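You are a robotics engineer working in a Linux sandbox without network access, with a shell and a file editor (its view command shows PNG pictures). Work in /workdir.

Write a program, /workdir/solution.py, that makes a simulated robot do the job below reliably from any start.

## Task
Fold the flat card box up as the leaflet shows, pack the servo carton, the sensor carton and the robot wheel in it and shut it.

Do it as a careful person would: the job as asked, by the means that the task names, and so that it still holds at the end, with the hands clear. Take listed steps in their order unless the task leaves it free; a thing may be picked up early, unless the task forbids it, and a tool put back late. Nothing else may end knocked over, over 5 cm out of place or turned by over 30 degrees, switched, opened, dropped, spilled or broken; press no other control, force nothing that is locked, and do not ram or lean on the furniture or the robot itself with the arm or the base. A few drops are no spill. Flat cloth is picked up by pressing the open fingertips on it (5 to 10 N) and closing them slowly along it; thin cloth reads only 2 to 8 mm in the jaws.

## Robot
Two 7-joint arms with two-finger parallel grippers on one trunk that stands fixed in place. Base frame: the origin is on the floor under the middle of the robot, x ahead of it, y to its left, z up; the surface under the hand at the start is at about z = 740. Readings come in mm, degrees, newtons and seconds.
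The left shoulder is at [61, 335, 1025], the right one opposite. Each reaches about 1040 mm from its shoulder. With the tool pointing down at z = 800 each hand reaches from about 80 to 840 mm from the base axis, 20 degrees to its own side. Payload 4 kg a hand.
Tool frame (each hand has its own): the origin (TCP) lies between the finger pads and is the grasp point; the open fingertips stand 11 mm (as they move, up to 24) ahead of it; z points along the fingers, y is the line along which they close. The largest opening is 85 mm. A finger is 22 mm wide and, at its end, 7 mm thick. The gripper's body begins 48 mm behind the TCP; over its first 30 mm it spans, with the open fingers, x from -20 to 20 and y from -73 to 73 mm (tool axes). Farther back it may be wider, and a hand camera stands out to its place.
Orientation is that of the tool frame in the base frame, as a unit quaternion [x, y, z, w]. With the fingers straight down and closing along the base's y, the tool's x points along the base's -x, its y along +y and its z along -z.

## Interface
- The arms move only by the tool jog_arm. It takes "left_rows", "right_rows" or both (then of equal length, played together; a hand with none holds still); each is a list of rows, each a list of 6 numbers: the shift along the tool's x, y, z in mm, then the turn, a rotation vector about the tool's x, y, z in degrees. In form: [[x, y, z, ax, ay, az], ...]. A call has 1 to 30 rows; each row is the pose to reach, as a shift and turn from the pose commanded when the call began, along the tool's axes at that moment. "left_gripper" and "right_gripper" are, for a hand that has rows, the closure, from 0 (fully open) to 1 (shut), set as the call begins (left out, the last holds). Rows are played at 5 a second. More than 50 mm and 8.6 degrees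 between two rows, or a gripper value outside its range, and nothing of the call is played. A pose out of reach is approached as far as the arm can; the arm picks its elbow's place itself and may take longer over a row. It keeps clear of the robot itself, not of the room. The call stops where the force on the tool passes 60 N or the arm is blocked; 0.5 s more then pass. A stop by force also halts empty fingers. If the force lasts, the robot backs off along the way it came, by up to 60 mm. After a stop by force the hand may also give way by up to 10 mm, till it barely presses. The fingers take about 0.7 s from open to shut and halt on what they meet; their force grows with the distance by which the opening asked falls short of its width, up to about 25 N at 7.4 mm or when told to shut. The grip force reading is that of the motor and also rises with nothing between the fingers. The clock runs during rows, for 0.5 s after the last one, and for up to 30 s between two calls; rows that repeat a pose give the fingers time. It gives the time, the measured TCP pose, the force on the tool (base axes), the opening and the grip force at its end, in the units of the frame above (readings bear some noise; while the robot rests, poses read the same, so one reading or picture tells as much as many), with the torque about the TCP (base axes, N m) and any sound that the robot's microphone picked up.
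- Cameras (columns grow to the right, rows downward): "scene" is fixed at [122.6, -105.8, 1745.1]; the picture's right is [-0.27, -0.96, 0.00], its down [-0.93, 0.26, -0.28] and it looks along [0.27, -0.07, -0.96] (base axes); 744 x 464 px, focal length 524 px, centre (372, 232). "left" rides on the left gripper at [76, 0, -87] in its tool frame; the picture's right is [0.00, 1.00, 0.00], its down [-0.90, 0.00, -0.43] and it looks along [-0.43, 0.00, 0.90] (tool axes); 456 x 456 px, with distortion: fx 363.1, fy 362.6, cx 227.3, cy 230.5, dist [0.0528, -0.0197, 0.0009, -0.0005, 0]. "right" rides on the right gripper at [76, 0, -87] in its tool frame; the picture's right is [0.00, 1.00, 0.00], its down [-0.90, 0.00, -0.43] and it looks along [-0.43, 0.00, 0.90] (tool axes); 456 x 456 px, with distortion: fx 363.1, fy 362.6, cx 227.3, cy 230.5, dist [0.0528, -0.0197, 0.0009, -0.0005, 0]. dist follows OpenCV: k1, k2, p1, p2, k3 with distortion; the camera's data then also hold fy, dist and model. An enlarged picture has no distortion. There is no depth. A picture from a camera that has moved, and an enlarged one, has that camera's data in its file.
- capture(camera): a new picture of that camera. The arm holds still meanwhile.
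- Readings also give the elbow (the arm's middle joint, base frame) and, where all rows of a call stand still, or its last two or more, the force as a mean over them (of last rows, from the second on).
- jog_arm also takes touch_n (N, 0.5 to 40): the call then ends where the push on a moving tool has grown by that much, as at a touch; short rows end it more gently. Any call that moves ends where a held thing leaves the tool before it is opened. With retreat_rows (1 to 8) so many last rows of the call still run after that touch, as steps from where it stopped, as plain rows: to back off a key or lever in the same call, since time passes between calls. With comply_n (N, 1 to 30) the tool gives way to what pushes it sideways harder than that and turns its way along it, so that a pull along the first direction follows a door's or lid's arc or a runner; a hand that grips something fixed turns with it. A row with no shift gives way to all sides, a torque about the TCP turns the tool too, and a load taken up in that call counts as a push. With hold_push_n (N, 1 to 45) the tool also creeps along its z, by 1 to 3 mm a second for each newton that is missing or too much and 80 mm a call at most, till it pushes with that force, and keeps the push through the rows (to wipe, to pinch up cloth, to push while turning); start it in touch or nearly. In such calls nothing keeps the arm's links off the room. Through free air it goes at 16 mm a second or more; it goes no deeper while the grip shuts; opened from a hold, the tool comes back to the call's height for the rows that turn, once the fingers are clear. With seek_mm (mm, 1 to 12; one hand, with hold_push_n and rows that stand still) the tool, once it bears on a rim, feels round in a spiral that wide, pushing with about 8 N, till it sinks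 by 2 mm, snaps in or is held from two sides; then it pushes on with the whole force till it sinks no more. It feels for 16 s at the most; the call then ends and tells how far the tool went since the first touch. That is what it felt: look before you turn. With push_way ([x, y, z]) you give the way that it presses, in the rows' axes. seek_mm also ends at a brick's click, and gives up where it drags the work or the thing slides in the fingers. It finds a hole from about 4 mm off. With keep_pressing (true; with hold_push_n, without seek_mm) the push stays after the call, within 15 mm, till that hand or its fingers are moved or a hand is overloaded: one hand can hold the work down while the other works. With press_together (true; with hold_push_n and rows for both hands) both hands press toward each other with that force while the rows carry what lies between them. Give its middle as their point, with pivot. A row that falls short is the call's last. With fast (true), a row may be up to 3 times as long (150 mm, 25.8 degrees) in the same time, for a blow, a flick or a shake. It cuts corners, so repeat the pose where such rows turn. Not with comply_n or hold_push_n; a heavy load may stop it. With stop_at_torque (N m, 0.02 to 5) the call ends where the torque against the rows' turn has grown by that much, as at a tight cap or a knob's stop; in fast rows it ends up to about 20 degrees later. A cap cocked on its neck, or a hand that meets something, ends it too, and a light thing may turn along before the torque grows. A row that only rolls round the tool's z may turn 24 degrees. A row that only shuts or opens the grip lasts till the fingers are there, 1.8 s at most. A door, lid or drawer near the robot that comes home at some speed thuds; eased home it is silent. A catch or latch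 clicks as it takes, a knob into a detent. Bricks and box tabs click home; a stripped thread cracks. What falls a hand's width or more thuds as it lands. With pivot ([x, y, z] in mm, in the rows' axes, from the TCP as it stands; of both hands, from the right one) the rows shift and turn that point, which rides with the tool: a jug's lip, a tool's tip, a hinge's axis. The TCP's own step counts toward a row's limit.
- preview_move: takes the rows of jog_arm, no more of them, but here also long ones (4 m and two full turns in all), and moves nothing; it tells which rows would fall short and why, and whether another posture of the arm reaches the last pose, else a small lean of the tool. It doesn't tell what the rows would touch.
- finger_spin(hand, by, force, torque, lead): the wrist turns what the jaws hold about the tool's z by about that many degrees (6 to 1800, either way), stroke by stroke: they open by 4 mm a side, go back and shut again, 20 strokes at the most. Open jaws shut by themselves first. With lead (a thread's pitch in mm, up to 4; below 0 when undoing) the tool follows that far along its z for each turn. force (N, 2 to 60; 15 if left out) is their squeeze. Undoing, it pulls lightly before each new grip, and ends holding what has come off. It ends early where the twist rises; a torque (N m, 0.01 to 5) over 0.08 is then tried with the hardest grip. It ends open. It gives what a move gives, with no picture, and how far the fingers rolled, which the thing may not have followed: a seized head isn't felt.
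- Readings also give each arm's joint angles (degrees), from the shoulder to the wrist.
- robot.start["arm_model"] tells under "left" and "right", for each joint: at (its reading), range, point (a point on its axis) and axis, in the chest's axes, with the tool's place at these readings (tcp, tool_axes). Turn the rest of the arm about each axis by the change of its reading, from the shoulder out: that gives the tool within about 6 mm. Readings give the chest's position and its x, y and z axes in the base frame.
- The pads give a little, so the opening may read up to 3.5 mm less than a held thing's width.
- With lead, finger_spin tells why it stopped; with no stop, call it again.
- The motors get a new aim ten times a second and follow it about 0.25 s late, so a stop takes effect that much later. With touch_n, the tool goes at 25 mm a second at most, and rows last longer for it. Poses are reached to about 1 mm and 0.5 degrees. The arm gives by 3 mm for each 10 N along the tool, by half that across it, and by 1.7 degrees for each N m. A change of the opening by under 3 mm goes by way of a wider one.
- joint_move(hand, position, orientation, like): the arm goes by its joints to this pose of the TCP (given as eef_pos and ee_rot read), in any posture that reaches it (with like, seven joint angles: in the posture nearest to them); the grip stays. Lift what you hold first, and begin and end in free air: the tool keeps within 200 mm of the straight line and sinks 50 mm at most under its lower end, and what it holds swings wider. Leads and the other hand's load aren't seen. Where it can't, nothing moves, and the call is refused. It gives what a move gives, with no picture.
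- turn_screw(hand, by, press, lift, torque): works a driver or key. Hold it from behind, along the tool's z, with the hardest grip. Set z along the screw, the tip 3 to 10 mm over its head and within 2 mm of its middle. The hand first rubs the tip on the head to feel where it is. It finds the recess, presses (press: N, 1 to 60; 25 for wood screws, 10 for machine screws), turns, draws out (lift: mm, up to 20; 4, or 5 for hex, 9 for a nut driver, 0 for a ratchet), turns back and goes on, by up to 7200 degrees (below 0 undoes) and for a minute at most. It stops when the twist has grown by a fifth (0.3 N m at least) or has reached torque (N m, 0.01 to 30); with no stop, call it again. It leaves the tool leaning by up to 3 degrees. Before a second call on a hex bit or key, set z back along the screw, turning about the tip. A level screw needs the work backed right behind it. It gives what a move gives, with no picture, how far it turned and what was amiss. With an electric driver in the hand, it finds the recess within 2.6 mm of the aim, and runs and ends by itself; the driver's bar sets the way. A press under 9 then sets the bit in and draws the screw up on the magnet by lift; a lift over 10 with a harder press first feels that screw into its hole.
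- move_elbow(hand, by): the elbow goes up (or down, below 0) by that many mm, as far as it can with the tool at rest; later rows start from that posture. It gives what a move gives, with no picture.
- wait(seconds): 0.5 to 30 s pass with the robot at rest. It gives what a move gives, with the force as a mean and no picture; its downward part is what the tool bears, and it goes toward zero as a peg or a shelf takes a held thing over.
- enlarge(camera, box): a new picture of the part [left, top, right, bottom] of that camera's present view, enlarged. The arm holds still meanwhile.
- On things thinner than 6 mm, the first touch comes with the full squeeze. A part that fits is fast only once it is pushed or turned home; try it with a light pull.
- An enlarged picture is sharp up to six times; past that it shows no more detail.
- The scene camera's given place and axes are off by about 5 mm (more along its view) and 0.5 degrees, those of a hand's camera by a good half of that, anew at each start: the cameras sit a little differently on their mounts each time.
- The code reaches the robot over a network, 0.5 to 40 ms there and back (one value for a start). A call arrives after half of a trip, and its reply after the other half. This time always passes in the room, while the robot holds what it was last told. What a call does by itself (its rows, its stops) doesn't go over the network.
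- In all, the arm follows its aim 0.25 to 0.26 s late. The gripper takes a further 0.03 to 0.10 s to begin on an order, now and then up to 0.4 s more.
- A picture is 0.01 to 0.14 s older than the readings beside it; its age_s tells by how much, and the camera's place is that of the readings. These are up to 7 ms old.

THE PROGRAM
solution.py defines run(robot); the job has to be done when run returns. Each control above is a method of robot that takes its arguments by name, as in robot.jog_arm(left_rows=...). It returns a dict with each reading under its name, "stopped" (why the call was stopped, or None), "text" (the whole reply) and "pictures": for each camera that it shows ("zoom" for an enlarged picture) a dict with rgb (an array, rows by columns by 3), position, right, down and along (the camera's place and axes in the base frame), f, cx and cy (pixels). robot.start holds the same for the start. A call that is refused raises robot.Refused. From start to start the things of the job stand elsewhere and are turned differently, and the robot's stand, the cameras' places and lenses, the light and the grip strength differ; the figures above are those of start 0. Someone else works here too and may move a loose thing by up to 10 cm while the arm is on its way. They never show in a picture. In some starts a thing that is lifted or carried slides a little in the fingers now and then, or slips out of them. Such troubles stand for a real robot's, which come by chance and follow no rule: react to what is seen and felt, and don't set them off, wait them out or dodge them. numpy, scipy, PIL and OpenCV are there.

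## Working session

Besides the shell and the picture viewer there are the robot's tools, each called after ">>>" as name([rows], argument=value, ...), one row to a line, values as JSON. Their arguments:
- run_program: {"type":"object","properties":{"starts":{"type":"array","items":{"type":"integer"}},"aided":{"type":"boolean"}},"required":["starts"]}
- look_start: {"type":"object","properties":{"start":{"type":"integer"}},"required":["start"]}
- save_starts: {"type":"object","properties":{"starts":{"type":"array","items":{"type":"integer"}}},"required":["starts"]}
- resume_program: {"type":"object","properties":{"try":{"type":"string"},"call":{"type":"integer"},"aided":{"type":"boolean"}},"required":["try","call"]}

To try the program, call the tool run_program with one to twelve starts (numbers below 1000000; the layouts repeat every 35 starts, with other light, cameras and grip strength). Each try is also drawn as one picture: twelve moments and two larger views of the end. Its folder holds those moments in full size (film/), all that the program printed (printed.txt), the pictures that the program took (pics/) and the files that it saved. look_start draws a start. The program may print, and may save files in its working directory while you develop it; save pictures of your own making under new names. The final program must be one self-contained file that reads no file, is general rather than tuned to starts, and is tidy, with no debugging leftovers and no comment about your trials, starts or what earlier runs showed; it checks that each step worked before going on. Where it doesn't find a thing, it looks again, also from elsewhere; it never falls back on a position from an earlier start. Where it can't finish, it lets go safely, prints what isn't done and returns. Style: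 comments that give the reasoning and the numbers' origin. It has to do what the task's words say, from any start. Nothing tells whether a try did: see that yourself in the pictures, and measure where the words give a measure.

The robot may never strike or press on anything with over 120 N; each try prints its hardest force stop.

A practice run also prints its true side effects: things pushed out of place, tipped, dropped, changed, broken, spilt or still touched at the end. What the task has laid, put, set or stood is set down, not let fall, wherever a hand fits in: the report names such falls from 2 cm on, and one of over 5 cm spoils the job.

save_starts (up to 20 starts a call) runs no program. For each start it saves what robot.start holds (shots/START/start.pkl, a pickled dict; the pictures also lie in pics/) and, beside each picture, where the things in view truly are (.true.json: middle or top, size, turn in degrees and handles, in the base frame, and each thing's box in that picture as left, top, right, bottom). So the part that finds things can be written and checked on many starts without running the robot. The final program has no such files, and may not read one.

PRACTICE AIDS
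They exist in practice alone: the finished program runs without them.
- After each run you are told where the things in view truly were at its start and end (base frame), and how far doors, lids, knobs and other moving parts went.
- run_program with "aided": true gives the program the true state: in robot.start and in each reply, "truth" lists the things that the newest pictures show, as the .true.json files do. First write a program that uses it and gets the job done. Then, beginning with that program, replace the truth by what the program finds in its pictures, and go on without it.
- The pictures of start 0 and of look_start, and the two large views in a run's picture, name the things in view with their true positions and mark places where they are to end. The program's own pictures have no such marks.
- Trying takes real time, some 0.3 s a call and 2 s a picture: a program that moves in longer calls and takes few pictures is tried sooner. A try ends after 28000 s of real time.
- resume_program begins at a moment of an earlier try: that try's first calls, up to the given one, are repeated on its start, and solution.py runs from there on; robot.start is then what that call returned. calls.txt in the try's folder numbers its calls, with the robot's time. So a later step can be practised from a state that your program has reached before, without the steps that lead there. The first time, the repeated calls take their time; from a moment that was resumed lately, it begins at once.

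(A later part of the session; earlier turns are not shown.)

View /workdir/w/m_064_pre.png

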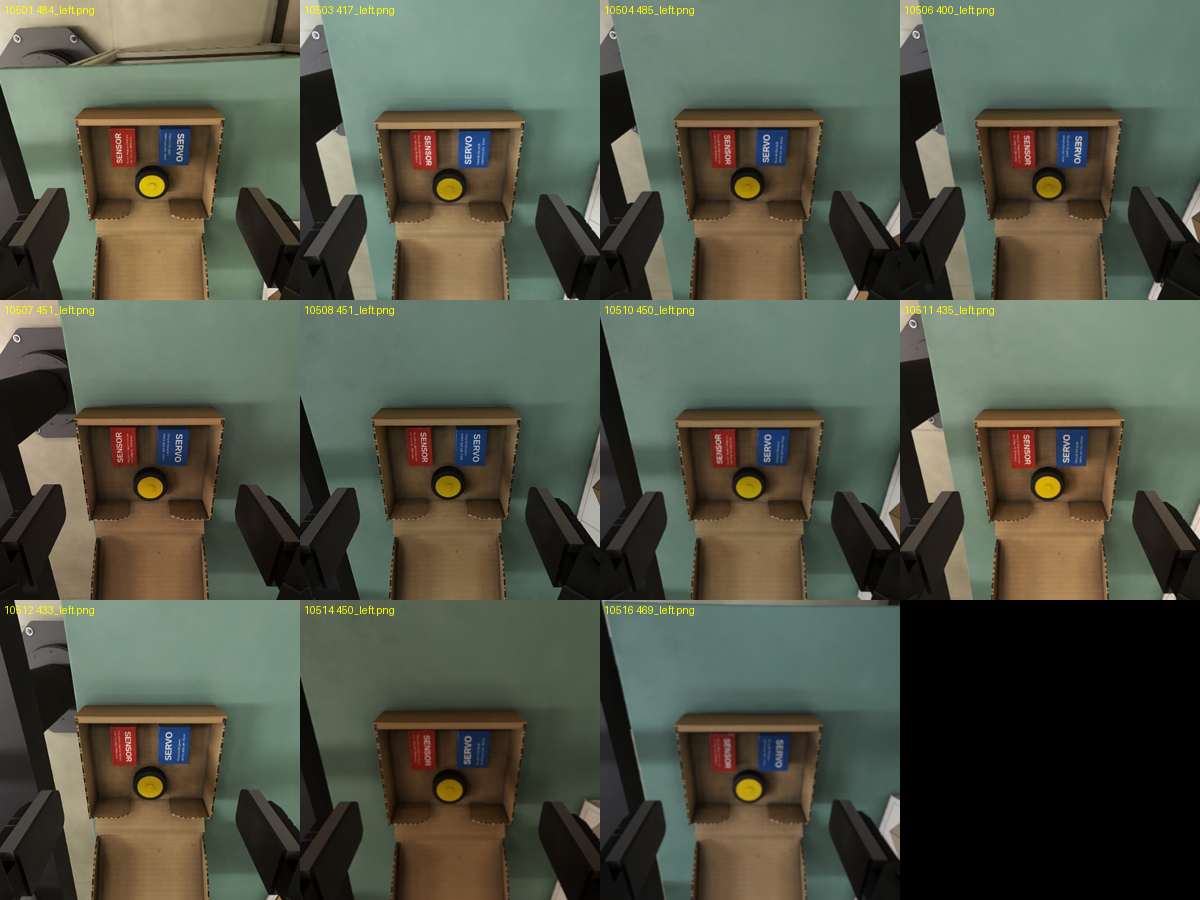

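View /workdir/w/m_064_end.png

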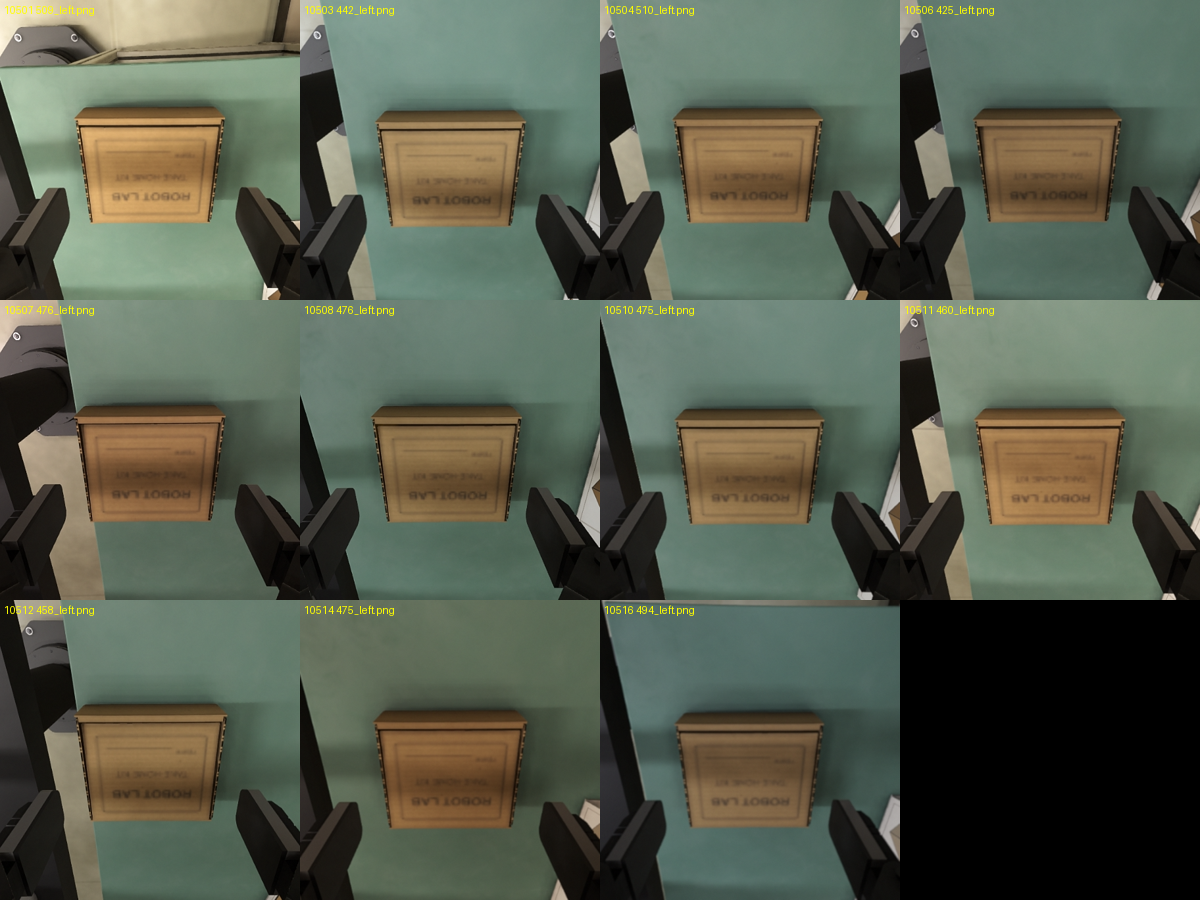

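>>> run_program(starts=[10517,10518,10519,10522,10524,10525,10526,10528,10529,10530,10531,10534])

```text
start 10517: the program ran to its end; ended at 796 s after 418 calls; force stops 0; side effects: none; picture: runs/065_start10517/film.png
truly, at the start (base frame, mm): flat card box middle [385.0, -188.0, 742.0], turned 172.0 degrees; servo carton middle [343.0, 168.0, 752.0], turned -73.0 degrees; flat card box inside top [384.0, -190.0, 743.0], turned 172.0 degrees; sensor carton middle [620.0, 65.0, 750.0], turned -103.0 degrees; robot wheel middle [588.0, 157.0, 750.0], turned -66.0 degrees; box leaflet middle [713.0, -240.0, 873.0], turned -88.0 degrees; flat card box left side middle [502.0, -204.0, 742.0], turned to -0.0 degrees (shut 90.0, open 0.0); flat card box left back ear middle [487.0, -311.0, 742.0], turned to -0.0 degrees (shut 90.0, open 0.0); flat card box left front ear middle [516.0, -98.0, 742.0], turned to -0.0 degrees (shut 90.0, open 0.0); flat card box back wall middle [370.0, -295.0, 742.0], turned to -0.1 degrees (shut 90.0, open 0.0); flat card box front wall middle [400.0, -81.0, 742.0], turned to 0.0 degrees (shut 90.0, open 0.0); flat card box wall top middle [404.0, -51.0, 742.0], turned to -0.0 degrees (shut 90.0, open 0.0); flat card box inner wall middle [408.0, -22.0, 742.0], turned to 0.0 degrees (shut 90.0, open 0.0); flat card box left lid wing middle [461.0, -416.0, 741.0], turned to -0.0 degrees (shut 90.0, open 0.0); flat card box right side middle [268.0, -172.0, 742.0], turned to -0.0 degrees (shut 90.0, open 0.0); flat card box lid middle [355.0, -397.0, 741.0], turned to 0.1 degrees (shut 90.0, open 0.0)
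truly, at the end (base frame, mm): flat card box wall top middle [382.0, 86.0, 795.0], turned to 90.4 degrees (shut 90.0, open 0.0); flat card box front wall middle [382.0, 89.0, 768.0], turned to 89.5 degrees (shut 90.0, open 0.0); flat card box inner wall middle [382.0, 82.0, 768.0], turned to 88.8 degrees (shut 90.0, open 0.0); flat card box lid middle [381.0, 0.0, 791.0], turned to 94.7 degrees (shut 90.0, open 0.0); flat card box lid flap middle [382.0, 78.0, 766.0], turned to 85.1 degrees (shut 90.0, open 0.0); flat card box right lid wing middle [297.0, 4.0, 771.0], turned to 95.9 degrees (shut 90.0, open 0.0); flat card box left lid wing middle [466.0, 2.0, 771.0], turned to 96.6 degrees (shut 90.0, open 0.0); flat card box right side middle [290.0, 8.0, 768.0], turned to 90.6 degrees (shut 90.0, open 0.0); flat card box left side middle [473.0, 7.0, 768.0], turned to 89.8 degrees (shut 90.0, open 0.0); flat card box back wall middle [381.0, -75.0, 768.0], turned to 87.8 degrees (shut 90.0, open 0.0); box leaflet middle [713.0, -240.0, 873.0], turned -88.0 degrees
truly, parts that move: flat card box left side turns from 90 (shut) to 0 (open) degrees: -0 at the start, -0 to 157.9 on the way, 89.8 at the end; flat card box left back ear turns from 90 (shut) to 0 (open) degrees: -0 at the start, -68.3 to 165.9 on the way, 89.5 at the end; flat card box left front ear turns from 90 (shut) to 0 (open) degrees: -0 at the start, -68.3 to 161.6 on the way, 89.6 at the end; flat card box back wall turns from 90 (shut) to 0 (open) degrees: -0.1 at the start, -1 to 91.3 on the way, 87.8 at the end; flat card box front wall turns from 90 (shut) to 0 (open) degrees: 0 at the start, -0.1 to 90.5 on the way, 89.5 at the end; flat card box wall top turns from 90 (shut) to 0 (open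) degrees: -0 at the start, -0.1 to 98.4 on the way, 90.4 at the end; flat card box inner wall turns from 90 (shut) to 0 (open) degrees: 0 at the start, 0 to 109.8 on the way, 88.8 at the end; flat card box left lid wing turns from 90 (shut) to 0 (open) degrees: -0 at the start, -0 to 167.2 on the way, 96.6 at the end
Trying to place the blank: stopped in row 10 (left hand): the held thing left the tool; the commanded pose is now the measured one.
The box is folded, packed and shut.

start 10518: the program ran to its end; ended at 839 s after 429 calls; force stops 0; side effects: none; picture: runs/065_start10518/film.png
truly, at the start (base frame, mm): flat card box middle [410.0, -134.0, 741.0], turned 160.0 degrees; servo carton middle [531.0, 214.0, 752.0], turned 101.0 degrees; flat card box inside top [410.0, -136.0, 743.0], turned 160.0 degrees; sensor carton middle [571.0, 119.0, 750.0], turned 69.0 degrees; robot wheel middle [398.0, 185.0, 750.0], turned -99.0 degrees; flat card box left side middle [521.0, -176.0, 741.0], turned to 0.0 degrees (shut 90.0, open 0.0); flat card box left back ear middle [483.0, -276.0, 741.0], turned to 0.0 degrees (shut 90.0, open 0.0); box leaflet middle [732.0, -207.0, 873.0], turned -100.0 degrees; flat card box left front ear middle [558.0, -75.0, 741.0], turned to -0.0 degrees (shut 90.0, open 0.0); flat card box back wall middle [372.0, -236.0, 741.0], turned to -0.0 degrees (shut 90.0, open 0.0); flat card box front wall middle [448.0, -33.0, 741.0], turned to -0.0 degrees (shut 90.0, open 0.0); flat card box left lid wing middle [436.0, -373.0, 741.0], turned to 0.0 degrees (shut 90.0, open 0.0); flat card box wall top middle [459.0, -5.0, 741.0], turned to -0.0 degrees (shut 90.0, open 0.0); flat card box lid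 middle [336.0, -332.0, 741.0], turned to -0.0 degrees (shut 90.0, open 0.0); flat card box inner wall middle [469.0, 23.0, 741.0], turned to -0.0 degrees (shut 90.0, open 0.0); flat card box right side middle [300.0, -93.0, 741.0], turned to 0.0 degrees (shut 90.0, open 0.0)
truly, at the end (base frame, mm): flat card box middle [410.0, 8.0, 741.0], turned 179.0 degrees; flat card box wall top middle [411.0, 86.0, 794.0], turned to 92.5 degrees (shut 90.0, open 0.0); flat card box front wall middle [412.0, 90.0, 768.0], turned to 89.5 degrees (shut 90.0, open 0.0); flat card box inner wall middle [411.0, 83.0, 768.0], turned to 86.8 degrees (shut 90.0, open 0.0); flat card box lid flap middle [411.0, 78.0, 768.0], turned to 86.1 degrees (shut 90.0, open 0.0); flat card box lid middle [410.0, 1.0, 792.0], turned to 93.7 degrees (shut 90.0, open 0.0); flat card box right lid wing middle [325.0, 6.0, 772.0], turned to 95.8 degrees (shut 90.0, open 0.0); flat card box left lid wing middle [495.0, 2.0, 772.0], turned to 95.4 degrees (shut 90.0, open 0.0); flat card box right side middle [319.0, 10.0, 768.0], turned to 90.7 degrees (shut 90.0, open 0.0); flat card box left side middle [501.0, 6.0, 768.0], turned to 89.7 degrees (shut 90.0, open 0.0); flat card box back wall middle [408.0, -75.0, 768.0], turned to 87.8 degrees (shut 90.0, open 0.0); box leaflet middle [732.0, -207.0, 873.0], turned -100.0 degrees
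truly, parts that move: flat card box left side turns from 90 (shut) to 0 (open) degrees: 0 at the start, 0 to 157.8 on the way, 89.7 at the end; flat card box left back ear turns from 90 (shut) to 0 (open) degrees: 0 at the start, -68 to 163.9 on the way, 89.7 at the end; flat card box left front ear turns from 90 (shut) to 0 (open) degrees: -0 at the start, -68.1 to 161.4 on the way, 89.6 at the end; flat card box back wall turns from 90 (shut) to 0 (open) degrees: -0 at the start, -1 to 91.2 on the way, 87.8 at the end; flat card box front wall turns from 90 (shut) to 0 (open) degrees: -0 at the start, -0.1 to 90.5 on the way, 89.5 at the end; flat card box left lid wing turns from 90 (shut) to 0 (open) degrees: 0 at the start, 0 to 164.9 on the way, 95.4 at the end; flat card box wall top turns from 90 (shut) to 0 (open) degrees: -0 at the start, -0.1 to 98.5 on the way, 92.5 at the end; flat card box lid turns from 90 (shut) to 0 (open) degrees: -0 at the start, -0.4 to 93.7 on the way, 93.7 at the end
The box is folded, packed and shut.

start 10519: the program ran to its end; ended at 839 s after 429 calls; force stops 0; side effects: none; picture: runs/065_start10519/film.png
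truly, at the start (base frame, mm): flat card box middle [523.0, -181.0, 742.0], turned 144.0 degrees; servo carton middle [430.0, 93.0, 752.0], turned 179.0 degrees; flat card box inside top [522.0, -182.0, 743.0], turned 144.0 degrees; sensor carton middle [725.0, 138.0, 750.0], turned 15.0 degrees; robot wheel middle [608.0, 67.0, 750.0], turned -82.0 degrees; flat card box back wall middle [459.0, -268.0, 742.0], turned to -0.1 degrees (shut 90.0, open 0.0); flat card box left back ear middle [554.0, -338.0, 742.0], turned to -0.0 degrees (shut 90.0, open 0.0); flat card box lid middle [398.0, -351.0, 741.0], turned to 0.1 degrees (shut 90.0, open 0.0); flat card box right back ear middle [364.0, -197.0, 742.0], turned to -0.0 degrees (shut 90.0, open 0.0); flat card box left side middle [618.0, -251.0, 742.0], turned to -0.0 degrees (shut 90.0, open 0.0); flat card box right side middle [428.0, -111.0, 742.0], turned to -0.0 degrees (shut 90.0, open 0.0); flat card box left lid wing middle [482.0, -417.0, 741.0], turned to -0.0 degrees (shut 90.0, open 0.0); flat card box right lid wing middle [309.0, -290.0, 741.0], turned to 0.0 degrees (shut 90.0, open 0.0); flat card box right front ear middle [492.0, -24.0, 742.0], turned to -0.0 degrees (shut 90.0, open 0.0); flat card box front wall middle [587.0, -94.0, 742.0], turned to 0.0 degrees (shut 90.0, open 0.0); flat card box left front ear middle [682.0, -164.0, 742.0], turned to -0.0 degrees (shut 90.0, open 0.0)
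truly, at the end (base frame, mm): flat card box wall top middle [442.0, 103.0, 795.0], turned to 89.2 degrees (shut 90.0, open 0.0); flat card box front wall middle [442.0, 106.0, 768.0], turned to 89.5 degrees (shut 90.0, open 0.0); flat card box inner wall middle [442.0, 99.0, 768.0], turned to 90.1 degrees (shut 90.0, open 0.0); flat card box lid middle [441.0, 19.0, 791.0], turned to 92.6 degrees (shut 90.0, open 0.0); flat card box right lid wing middle [356.0, 23.0, 771.0], turned to 95.8 degrees (shut 90.0, open 0.0); flat card box left lid wing middle [525.0, 20.0, 771.0], turned to 96.4 degrees (shut 90.0, open 0.0); flat card box right side middle [350.0, 25.0, 768.0], turned to 91.1 degrees (shut 90.0, open 0.0); flat card box left side middle [532.0, 23.0, 768.0], turned to 89.5 degrees (shut 90.0, open 0.0); flat card box back wall middle [440.0, -57.0, 768.0], turned to 89.9 degrees (shut 90.0, open 0.0)
truly, parts that move: flat card box back wall turns from 90 (shut) to 0 (open) degrees: -0.1 at the start, -0.9 to 90.6 on the way, 89.9 at the end; flat card box left back ear turns from 90 (shut) to 0 (open) degrees: -0 at the start, -61.3 to 165 on the way, 89.6 at the end; flat card box lid turns from 90 (shut) to 0 (open) degrees: 0.1 at the start, -0.4 to 92.6 on the way, 92.6 at the end; flat card box right back ear turns from 90 (shut) to 0 (open) degrees: -0 at the start, -71 to 162.3 on the way, 89.6 at the end; flat card box left side turns from 90 (shut) to 0 (open) degrees: -0 at the start, -0 to 155.9 on the way, 89.5 at the end; flat card box right side turns from 90 (shut) to 0 (open) degrees: -0 at the start, -0.2 to 158.7 on the way, 91.1 at the end; flat card box left lid wing turns from 90 (shut) to 0 (open) degrees: -0 at the start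, -0.1 to 166.5 on the way, 96.4 at the end; flat card box right lid wing turns from 90 (shut) to 0 (open) degrees: 0 at the start, -1 to 165.5 on the way, 95.8 at the end
The box is folded, packed and shut.

start 10522: the program ran to its end; ended at 849 s after 448 calls; force stops 0; side effects: none; picture: runs/065_start10522/film.png
truly, at the start (base frame, mm): flat card box middle [452.0, -126.0, 741.0], turned 167.0 degrees; servo carton middle [305.0, 106.0, 752.0], turned 62.0 degrees; flat card box inside top [451.0, -128.0, 743.0], turned 167.0 degrees; sensor carton middle [278.0, 208.0, 750.0], turned 4.0 degrees; robot wheel middle [458.0, 138.0, 750.0], turned 76.0 degrees; box leaflet middle [701.0, -165.0, 873.0], turned -99.0 degrees; flat card box left side middle [567.0, -152.0, 741.0], turned to 0.0 degrees (shut 90.0, open 0.0); flat card box left back ear middle [543.0, -257.0, 741.0], turned to 0.0 degrees (shut 90.0, open 0.0); flat card box back wall middle [428.0, -232.0, 741.0], turned to -0.0 degrees (shut 90.0, open 0.0); flat card box left front ear middle [590.0, -47.0, 741.0], turned to -0.0 degrees (shut 90.0, open 0.0); flat card box front wall middle [475.0, -20.0, 741.0], turned to -0.0 degrees (shut 90.0, open 0.0); flat card box wall top middle [482.0, 9.0, 741.0], turned to -0.0 degrees (shut 90.0, open 0.0); flat card box left lid wing middle [509.0, -359.0, 741.0], turned to 0.0 degrees (shut 90.0, open 0.0); flat card box right side middle [336.0, -100.0, 741.0], turned to 0.0 degrees (shut 90.0, open 0.0); flat card box lid middle [405.0, -332.0, 741.0], turned to 0.0 degrees (shut 90.0, open 0.0); flat card box right back ear middle [313.0, -205.0, 741.0], turned to 0.0 degrees (shut 90.0, open 0.0)
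truly, at the end (base frame, mm): flat card box wall top middle [383.0, 93.0, 795.0], turned to 88.0 degrees (shut 90.0, open 0.0); flat card box front wall middle [383.0, 97.0, 768.0], turned to 89.5 degrees (shut 90.0, open 0.0); flat card box inner wall middle [383.0, 90.0, 769.0], turned to 91.2 degrees (shut 90.0, open 0.0); flat card box lid middle [385.0, 10.0, 791.0], turned to 92.6 degrees (shut 90.0, open 0.0); flat card box lid flap middle [383.0, 86.0, 766.0], turned to 87.6 degrees (shut 90.0, open 0.0); flat card box right lid wing middle [300.0, 10.0, 771.0], turned to 96.1 degrees (shut 90.0, open 0.0); flat card box left lid wing middle [470.0, 14.0, 771.0], turned to 96.0 degrees (shut 90.0, open 0.0); flat card box right side middle [294.0, 13.0, 768.0], turned to 90.9 degrees (shut 90.0, open 0.0); flat card box left side middle [477.0, 17.0, 768.0], turned to 89.5 degrees (shut 90.0, open 0.0); flat card box back wall middle [387.0, -67.0, 768.0], turned to 89.9 degrees (shut 90.0, open 0.0); box leaflet middle [701.0, -165.0, 873.0], turned -99.0 degrees
truly, parts that move: flat card box left side turns from 90 (shut) to 0 (open) degrees: 0 at the start, 0 to 157.9 on the way, 89.5 at the end; flat card box left back ear turns from 90 (shut) to 0 (open) degrees: 0 at the start, -68.2 to 149.8 on the way, 89.6 at the end; flat card box back wall turns from 90 (shut) to 0 (open) degrees: -0 at the start, -0 to 91.2 on the way, 89.9 at the end; flat card box left front ear turns from 90 (shut) to 0 (open) degrees: -0 at the start, -68.3 to 162.2 on the way, 89.6 at the end; flat card box front wall turns from 90 (shut) to 0 (open) degrees: -0 at the start, -0.1 to 90.5 on the way, 89.5 at the end; flat card box wall top turns from 90 (shut) to 0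 (open) degrees: -0 at the start, -0.1 to 98.6 on the way, 88 at the end; flat card box left lid wing turns from 90 (shut) to 0 (open) degrees: 0 at the start, 0 to 166 on the way, 96 at the end; flat card box right side turns from 90 (shut) to 0 (open) degrees: 0 at the start, 0 to 159 on the way, 90.9 at the end
Trying to pack the parts: the fingers missed the servo carton.
The box is folded, packed and shut.

start 10524: the program ran to its end; ended at 812 s after 430 calls; force stops 0; side effects: none; picture: runs/065_start10524/film.png
truly, at the start (base frame, mm): flat card box middle [413.0, -130.0, 742.0], turned 155.0 degrees; servo carton middle [309.0, 172.0, 752.0], turned -179.0 degrees; flat card box inside top [413.0, -132.0, 743.0], turned 155.0 degrees; sensor carton middle [555.0, 106.0, 750.0], turned -121.0 degrees; robot wheel middle [447.0, 136.0, 750.0], turned 61.0 degrees; flat card box left back ear middle [476.0, -277.0, 742.0], turned to -0.0 degrees (shut 90.0, open 0.0); flat card box left side middle [521.0, -179.0, 742.0], turned to -0.0 degrees (shut 90.0, open 0.0); flat card box back wall middle [368.0, -229.0, 742.0], turned to -0.1 degrees (shut 90.0, open 0.0); flat card box left lid wing middle [422.0, -370.0, 741.0], turned to -0.0 degrees (shut 90.0, open 0.0); box leaflet middle [755.0, -167.0, 873.0], turned -93.0 degrees; flat card box left front ear middle [565.0, -81.0, 742.0], turned to -0.0 degrees (shut 90.0, open 0.0); flat card box lid middle [326.0, -322.0, 741.0], turned to 0.1 degrees (shut 90.0, open 0.0); flat card box inner wall middle [483.0, 22.0, 742.0], turned to 0.0 degrees (shut 90.0, open 0.0); flat card box front wall middle [458.0, -32.0, 742.0], turned to 0.0 degrees (shut 90.0, open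 0.0); flat card box wall top middle [471.0, -5.0, 742.0], turned to -0.0 degrees (shut 90.0, open 0.0); flat card box right back ear middle [261.0, -179.0, 742.0], turned to -0.0 degrees (shut 90.0, open 0.0)
truly, at the end (base frame, mm): flat card box middle [416.0, 9.0, 741.0], turned 178.0 degrees; flat card box wall top middle [418.0, 88.0, 794.0], turned to 92.8 degrees (shut 90.0, open 0.0); flat card box front wall middle [418.0, 91.0, 768.0], turned to 89.5 degrees (shut 90.0, open 0.0); flat card box lid flap middle [418.0, 80.0, 769.0], turned to 86.3 degrees (shut 90.0, open 0.0); flat card box inner wall middle [418.0, 84.0, 768.0], turned to 86.4 degrees (shut 90.0, open 0.0); flat card box lid middle [416.0, 2.0, 793.0], turned to 93.5 degrees (shut 90.0, open 0.0); flat card box left lid wing middle [500.0, 3.0, 772.0], turned to 96.1 degrees (shut 90.0, open 0.0); flat card box right lid wing middle [331.0, 7.0, 772.0], turned to 96.0 degrees (shut 90.0, open 0.0); flat card box right side middle [325.0, 12.0, 768.0], turned to 90.7 degrees (shut 90.0, open 0.0); flat card box left side middle [507.0, 7.0, 768.0], turned to 89.6 degrees (shut 90.0, open 0.0); flat card box back wall middle [413.0, -73.0, 768.0], turned to 87.7 degrees (shut 90.0, open 0.0); box leaflet middle [755.0, -167.0, 873.0], turned -93.0 degrees
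truly, parts that move: flat card box left back ear turns from 90 (shut) to 0 (open) degrees: -0 at the start, -67 to 164.5 on the way, 89.5 at the end; flat card box left side turns from 90 (shut) to 0 (open) degrees: -0 at the start, -0 to 157.6 on the way, 89.6 at the end; flat card box back wall turns from 90 (shut) to 0 (open) degrees: -0.1 at the start, -1.1 to 91.3 on the way, 87.7 at the end; flat card box left lid wing turns from 90 (shut) to 0 (open) degrees: -0 at the start, -0 to 165.8 on the way, 96.1 at the end; flat card box left front ear turns from 90 (shut) to 0 (open) degrees: -0 at the start, -67 to 162.7 on the way, 89.6 at the end; flat card box lid turns from 90 (shut) to 0 (open) degrees: 0.1 at the start, -0.4 to 93.5 on the way, 93.5 at the end; flat card box inner wall turns from 90 (shut) to 0 (open) degrees: 0 at the start, 0 to 109.2 on the way, 86.4 at the end; flat card box front wall turns from 90 (shut) to 0 (open) degrees: 0 at the start, -0.1 to 90.5 on the way, 89.5 at the end
The box is folded, packed and shut.

start 10525: the program ran to its end; ended at 801 s after 414 calls; force stops 0; side effects: none; picture: runs/065_start10525/film.png
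truly, at the start (base frame, mm): flat card box middle [417.0, -66.0, 742.0], turned -146.0 degrees; servo carton middle [436.0, 178.0, 752.0], turned -95.0 degrees; flat card box inside top [418.0, -67.0, 743.0], turned -146.0 degrees; sensor carton middle [650.0, 26.0, 750.0], turned -133.0 degrees; robot wheel middle [522.0, 193.0, 750.0], turned 19.0 degrees; flat card box lid middle [536.0, -240.0, 741.0], turned to 0.1 degrees (shut 90.0, open 0.0); flat card box back wall middle [478.0, -155.0, 742.0], turned to -0.1 degrees (shut 90.0, open 0.0); flat card box right lid wing middle [449.0, -304.0, 741.0], turned to -0.0 degrees (shut 90.0, open 0.0); flat card box right back ear middle [380.0, -221.0, 742.0], turned to -0.0 degrees (shut 90.0, open 0.0); flat card box left lid wing middle [627.0, -182.0, 741.0], turned to -0.0 degrees (shut 90.0, open 0.0); flat card box left back ear middle [575.0, -88.0, 742.0], turned to -0.0 degrees (shut 90.0, open 0.0); flat card box lid flap middle [592.0, -321.0, 741.0], turned to -0.0 degrees (shut 90.0, open 0.0); box leaflet middle [774.0, -250.0, 873.0], turned -91.0 degrees; flat card box right side middle [319.0, -133.0, 742.0], turned to -0.0 degrees (shut 90.0, open 0.0); flat card box left side middle [514.0, 1.0, 742.0], turned to -0.0 degrees (shut 90.0, open 0.0); flat card box left front ear middle [453.0, 90.0, 742.0], turned to -0.0 degrees (shut 90.0, open 0.0)
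truly, at the end (base frame, mm): flat card box wall top middle [405.0, 90.0, 794.0], turned to 91.0 degrees (shut 90.0, open 0.0); flat card box lid flap middle [405.0, 82.0, 770.0], turned to 86.6 degrees (shut 90.0, open 0.0); flat card box front wall middle [405.0, 94.0, 768.0], turned to 89.5 degrees (shut 90.0, open 0.0); flat card box inner wall middle [405.0, 87.0, 768.0], turned to 88.2 degrees (shut 90.0, open 0.0); flat card box lid middle [406.0, 5.0, 793.0], turned to 93.2 degrees (shut 90.0, open 0.0); flat card box right lid wing middle [321.0, 7.0, 773.0], turned to 95.4 degrees (shut 90.0, open 0.0); flat card box left lid wing middle [491.0, 9.0, 773.0], turned to 95.5 degrees (shut 90.0, open 0.0); flat card box right side middle [315.0, 11.0, 768.0], turned to 90.7 degrees (shut 90.0, open 0.0); flat card box left side middle [498.0, 13.0, 768.0], turned to 89.6 degrees (shut 90.0, open 0.0); flat card box back wall middle [407.0, -71.0, 768.0], turned to 87.7 degrees (shut 90.0, open 0.0); box leaflet middle [774.0, -250.0, 873.0], turned -91.0 degrees
truly, parts that move: flat card box lid turns from 90 (shut) to 0 (open) degrees: 0.1 at the start, -0.4 to 93.2 on the way, 93.2 at the end; flat card box back wall turns from 90 (shut) to 0 (open) degrees: -0.1 at the start, -1 to 91.2 on the way, 87.7 at the end; flat card box right lid wing turns from 90 (shut) to 0 (open) degrees: -0 at the start, -0.2 to 165 on the way, 95.4 at the end; flat card box right back ear turns from 90 (shut) to 0 (open) degrees: -0 at the start, -73.3 to 165.6 on the way, 89.5 at the end; flat card box left lid wing turns from 90 (shut) to 0 (open) degrees: -0 at the start, -0 to 165.5 on the way, 95.5 at the end; flat card box left back ear turns from 90 (shut) to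 0 (open) degrees: -0 at the start, -65.6 to 163.6 on the way, 89.5 at the end; flat card box lid flap turns from 90 (shut) to 0 (open) degrees: -0 at the start, -0 to 121.6 on the way, 86.6 at the end; flat card box right side turns from 90 (shut) to 0 (open) degrees: -0 at the start, -0 to 159.4 on the way, 90.7 at the end
The box is folded, packed and shut.

start 10526: the program ran to its end; ended at 796 s after 414 calls; force stops 0; side effects: none; picture: runs/065_start10526/film.png
truly, at the start (base frame, mm): flat card box middle [466.0, -268.0, 742.0], turned 155.0 degrees; servo carton middle [404.0, 68.0, 752.0], turned -91.0 degrees; flat card box inside top [466.0, -270.0, 743.0], turned 155.0 degrees; sensor carton middle [518.0, -12.0, 750.0], turned 44.0 degrees; robot wheel middle [622.0, 53.0, 750.0], turned -72.0 degrees; flat card box left back ear middle [528.0, -415.0, 742.0], turned to -0.0 degrees (shut 90.0, open 0.0); flat card box back wall middle [421.0, -367.0, 742.0], turned to -0.1 degrees (shut 90.0, open 0.0); flat card box left side middle [573.0, -318.0, 742.0], turned to -0.0 degrees (shut 90.0, open 0.0); flat card box left lid wing middle [474.0, -508.0, 741.0], turned to -0.0 degrees (shut 90.0, open 0.0); flat card box lid middle [378.0, -460.0, 741.0], turned to 0.1 degrees (shut 90.0, open 0.0); flat card box right front ear middle [404.0, -121.0, 742.0], turned to -0.0 degrees (shut 90.0, open 0.0); flat card box inner wall middle [537.0, -116.0, 742.0], turned to 0.0 degrees (shut 90.0, open 0.0); flat card box wall top middle [524.0, -143.0, 742.0], turned to -0.0 degrees (shut 90.0, open 0.0); flat card box right back ear middle [314.0, -316.0, 742.0], turned to -0.0 degrees (shut 90.0, open 0.0); flat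 card box left front ear middle [618.0, -220.0, 742.0], turned to -0.0 degrees (shut 90.0, open 0.0); flat card box right side middle [359.0, -219.0, 742.0], turned to -0.0 degrees (shut 90.0, open 0.0)
truly, at the end (base frame, mm): flat card box middle [413.0, 0.0, 741.0], turned 179.0 degrees; flat card box inside top [413.0, -2.0, 743.0], turned 179.0 degrees; flat card box wall top middle [414.0, 78.0, 795.0], turned to 89.3 degrees (shut 90.0, open 0.0); flat card box front wall middle [414.0, 81.0, 768.0], turned to 89.5 degrees (shut 90.0, open 0.0); flat card box inner wall middle [414.0, 74.0, 768.0], turned to 89.9 degrees (shut 90.0, open 0.0); flat card box lid middle [413.0, -6.0, 791.0], turned to 92.8 degrees (shut 90.0, open 0.0); flat card box lid flap middle [414.0, 71.0, 766.0], turned to 87.4 degrees (shut 90.0, open 0.0); flat card box right lid wing middle [328.0, -2.0, 771.0], turned to 95.9 degrees (shut 90.0, open 0.0); flat card box left lid wing middle [498.0, -4.0, 771.0], turned to 96.0 degrees (shut 90.0, open 0.0); flat card box right side middle [322.0, 1.0, 768.0], turned to 90.7 degrees (shut 90.0, open 0.0); flat card box left side middle [505.0, -2.0, 768.0], turned to 89.5 degrees (shut 90.0, open 0.0); flat card box back wall middle [412.0, -82.0, 768.0], turned to 89.7 degrees (shut 90.0, open 0.0); box leaflet middle [767.0, -240.0, 873.0], turned -92.0 degrees
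truly, parts that move: flat card box left back ear turns from 90 (shut) to 0 (open) degrees: -0 at the start, -64.3 to 163.6 on the way, 89.6 at the end; flat card box back wall turns from 90 (shut) to 0 (open) degrees: -0.1 at the start, -1.1 to 91.2 on the way, 89.7 at the end; flat card box left side turns from 90 (shut) to 0 (open) degrees: -0 at the start, -0 to 156.7 on the way, 89.5 at the end; flat card box left lid wing turns from 90 (shut) to 0 (open) degrees: -0 at the start, -0 to 165.9 on the way, 96 at the end; flat card box lid turns from 90 (shut) to 0 (open) degrees: 0.1 at the start, -0.4 to 92.8 on the way, 92.8 at the end; flat card box right front ear turns from 90 (shut) to 0 (open) degrees: -0 at the start, -71.3 to 163.5 on the way, 89.6 at the end; flat card box inner wall turns from 90 (shut) to 0 (open) degrees: 0 at the start, 0 to 108.8 on the way, 89.9 at the end; flat card box wall top turns from 90 (shut) to 0 (open) degrees: -0 at the start, -0 to 98.4 on the way, 89.3 at the end
The box is folded, packed and shut.

start 10528: the program ran to its end; ended at 889 s after 460 calls; force stops 0; side effects: none; picture: runs/065_start10528/film.png
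truly, at the start (base frame, mm): flat card box middle [574.0, -145.0, 742.0], turned 170.0 degrees; servo carton middle [452.0, 110.0, 752.0], turned 155.0 degrees; flat card box inside top [573.0, -146.0, 743.0], turned 170.0 degrees; sensor carton middle [359.0, -47.0, 750.0], turned -47.0 degrees; robot wheel middle [591.0, 159.0, 750.0], turned 54.0 degrees; flat card box back wall middle [554.0, -251.0, 742.0], turned to -0.1 degrees (shut 90.0, open 0.0); flat card box right back ear middle [438.0, -229.0, 742.0], turned to -0.0 degrees (shut 90.0, open 0.0); flat card box right side middle [457.0, -124.0, 742.0], turned to -0.0 degrees (shut 90.0, open 0.0); flat card box lid middle [536.0, -353.0, 741.0], turned to 0.1 degrees (shut 90.0, open 0.0); flat card box right lid wing middle [430.0, -337.0, 741.0], turned to -0.0 degrees (shut 90.0, open 0.0); flat card box front wall middle [593.0, -38.0, 742.0], turned to 0.0 degrees (shut 90.0, open 0.0); flat card box right front ear middle [477.0, -18.0, 742.0], turned to -0.0 degrees (shut 90.0, open 0.0); flat card box left back ear middle [671.0, -271.0, 742.0], turned to -0.0 degrees (shut 90.0, open 0.0); flat card box left side middle [690.0, -166.0, 742.0], turned to -0.0 degrees (shut 90.0, open 0.0); flat card box wall top middle [598.0, -9.0, 742.0], turned to -0.0 degrees (shut 90.0, open 0.0); flat card box inner wall middle [603.0, 20.0, 742.0], turned to 0.0 degrees (shut 90.0, open 0.0)
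truly, at the end (base frame, mm): flat card box middle [402.0, 12.0, 741.0], turned 180.0 degrees; flat card box inside top [402.0, 11.0, 743.0], turned 180.0 degrees; flat card box wall top middle [402.0, 91.0, 795.0], turned to 89.5 degrees (shut 90.0, open 0.0); flat card box front wall middle [402.0, 94.0, 768.0], turned to 89.5 degrees (shut 90.0, open 0.0); flat card box inner wall middle [402.0, 87.0, 768.0], turned to 89.7 degrees (shut 90.0, open 0.0); flat card box lid middle [402.0, 7.0, 792.0], turned to 92.6 degrees (shut 90.0, open 0.0); flat card box lid flap middle [402.0, 83.0, 766.0], turned to 87.5 degrees (shut 90.0, open 0.0); flat card box right lid wing middle [317.0, 10.0, 771.0], turned to 95.2 degrees (shut 90.0, open 0.0); flat card box left lid wing middle [486.0, 9.0, 771.0], turned to 96.3 degrees (shut 90.0, open 0.0); flat card box right side middle [311.0, 13.0, 768.0], turned to 90.7 degrees (shut 90.0, open 0.0); flat card box left side middle [493.0, 12.0, 768.0], turned to 89.5 degrees (shut 90.0, open 0.0); flat card box back wall middle [401.0, -69.0, 768.0], turned to 89.6 degrees (shut 90.0, open 0.0)
truly, parts that move: flat card box back wall turns from 90 (shut) to 0 (open) degrees: -0.1 at the start, -1.1 to 91.2 on the way, 89.6 at the end; flat card box right back ear turns from 90 (shut) to 0 (open) degrees: -0 at the start, -73.6 to 163.6 on the way, 90.1 at the end; flat card box right side turns from 90 (shut) to 0 (open) degrees: -0 at the start, -0 to 159.5 on the way, 90.7 at the end; flat card box lid turns from 90 (shut) to 0 (open) degrees: 0.1 at the start, -0.5 to 92.6 on the way, 92.6 at the end; flat card box right lid wing turns from 90 (shut) to 0 (open) degrees: -0 at the start, -0 to 165.2 on the way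, 95.2 at the end; flat card box front wall turns from 90 (shut) to 0 (open) degrees: 0 at the start, -0.1 to 90.5 on the way, 89.5 at the end; flat card box right front ear turns from 90 (shut) to 0 (open) degrees: -0 at the start, -73.6 to 164 on the way, 89.6 at the end; flat card box left back ear turns from 90 (shut) to 0 (open) degrees: -0 at the start, -67.6 to 164.3 on the way, 89.6 at the end
Trying to pack the parts: the fingers missed the servo carton.
The box is folded, packed and shut.

start 10529: the program ran to its end; ended at 767 s after 384 calls; force stops 0; side effects: none; picture: runs/065_start10529/film.png
truly, at the start (base frame, mm): flat card box middle [409.0, -100.0, 742.0], turned -161.0 degrees; servo carton middle [605.0, 240.0, 752.0], turned 20.0 degrees; flat card box inside top [409.0, -101.0, 743.0], turned -161.0 degrees; sensor carton middle [465.0, 240.0, 750.0], turned -114.0 degrees; robot wheel middle [542.0, 115.0, 750.0], turned 25.0 degrees; flat card box back wall middle [444.0, -202.0, 742.0], turned to -0.1 degrees (shut 90.0, open 0.0); flat card box left side middle [520.0, -61.0, 742.0], turned to -0.0 degrees (shut 90.0, open 0.0); flat card box left back ear middle [555.0, -162.0, 742.0], turned to -0.0 degrees (shut 90.0, open 0.0); flat card box right side middle [297.0, -139.0, 742.0], turned to -0.0 degrees (shut 90.0, open 0.0); flat card box front wall middle [373.0, 2.0, 742.0], turned to 0.0 degrees (shut 90.0, open 0.0); flat card box right back ear middle [333.0, -240.0, 742.0], turned to -0.0 degrees (shut 90.0, open 0.0); flat card box lid middle [478.0, -299.0, 741.0], turned to 0.1 degrees (shut 90.0, open 0.0); flat card box left front ear middle [484.0, 41.0, 742.0], turned to -0.0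 degrees (shut 90.0, open 0.0); flat card box wall top middle [363.0, 31.0, 742.0], turned to -0.0 degrees (shut 90.0, open 0.0); box leaflet middle [724.0, -170.0, 873.0], turned -90.0 degrees; flat card box left lid wing middle [581.0, -267.0, 741.0], turned to -0.0 degrees (shut 90.0, open 0.0)
truly, at the end (base frame, mm): flat card box wall top middle [349.0, 89.0, 795.0], turned to 89.5 degrees (shut 90.0, open 0.0); flat card box lid flap middle [349.0, 81.0, 770.0], turned to 86.6 degrees (shut 90.0, open 0.0); flat card box front wall middle [349.0, 92.0, 768.0], turned to 89.5 degrees (shut 90.0, open 0.0); flat card box inner wall middle [349.0, 85.0, 768.0], turned to 89.8 degrees (shut 90.0, open 0.0); flat card box lid middle [350.0, 3.0, 793.0], turned to 93.2 degrees (shut 90.0, open 0.0); flat card box right lid wing middle [265.0, 6.0, 773.0], turned to 96.0 degrees (shut 90.0, open 0.0); flat card box left lid wing middle [434.0, 7.0, 773.0], turned to 97.0 degrees (shut 90.0, open 0.0); flat card box right side middle [259.0, 10.0, 768.0], turned to 90.6 degrees (shut 90.0, open 0.0); flat card box left side middle [441.0, 11.0, 768.0], turned to 89.6 degrees (shut 90.0, open 0.0); flat card box back wall middle [350.0, -72.0, 768.0], turned to 87.7 degrees (shut 90.0, open 0.0); box leaflet middle [724.0, -170.0, 873.0], turned -90.0 degrees
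truly, parts that move: flat card box back wall turns from 90 (shut) to 0 (open) degrees: -0.1 at the start, -0.8 to 91.2 on the way, 87.7 at the end; flat card box left side turns from 90 (shut) to 0 (open) degrees: -0 at the start, -0 to 156.7 on the way, 89.6 at the end; flat card box left back ear turns from 90 (shut) to 0 (open) degrees: -0 at the start, -64.4 to 165 on the way, 89.5 at the end; flat card box right side turns from 90 (shut) to 0 (open) degrees: -0 at the start, -0 to 158.9 on the way, 90.6 at the end; flat card box front wall turns from 90 (shut) to 0 (open) degrees: 0 at the start, -0.1 to 90.6 on the way, 89.5 at the end; flat card box right back ear turns from 90 (shut) to 0 (open) degrees: -0 at the start, -71.7 to 161 on the way, 89.5 at the end; flat card box lid turns from 90 (shut) to 0 (open) degrees: 0.1 at the start, -0.4 to 93.2 on the way, 93.2 at the end; flat card box left front ear turns from 90 (shut) to 0 (open) degrees: -0 at the start, -64.4 to 161.1 on the way, 89.6 at the end
The box is folded, packed and shut.

start 10530: the program ran to its end; ended at 915 s after 474 calls; force stops 0; side effects: none; picture: runs/065_start10530/film.png
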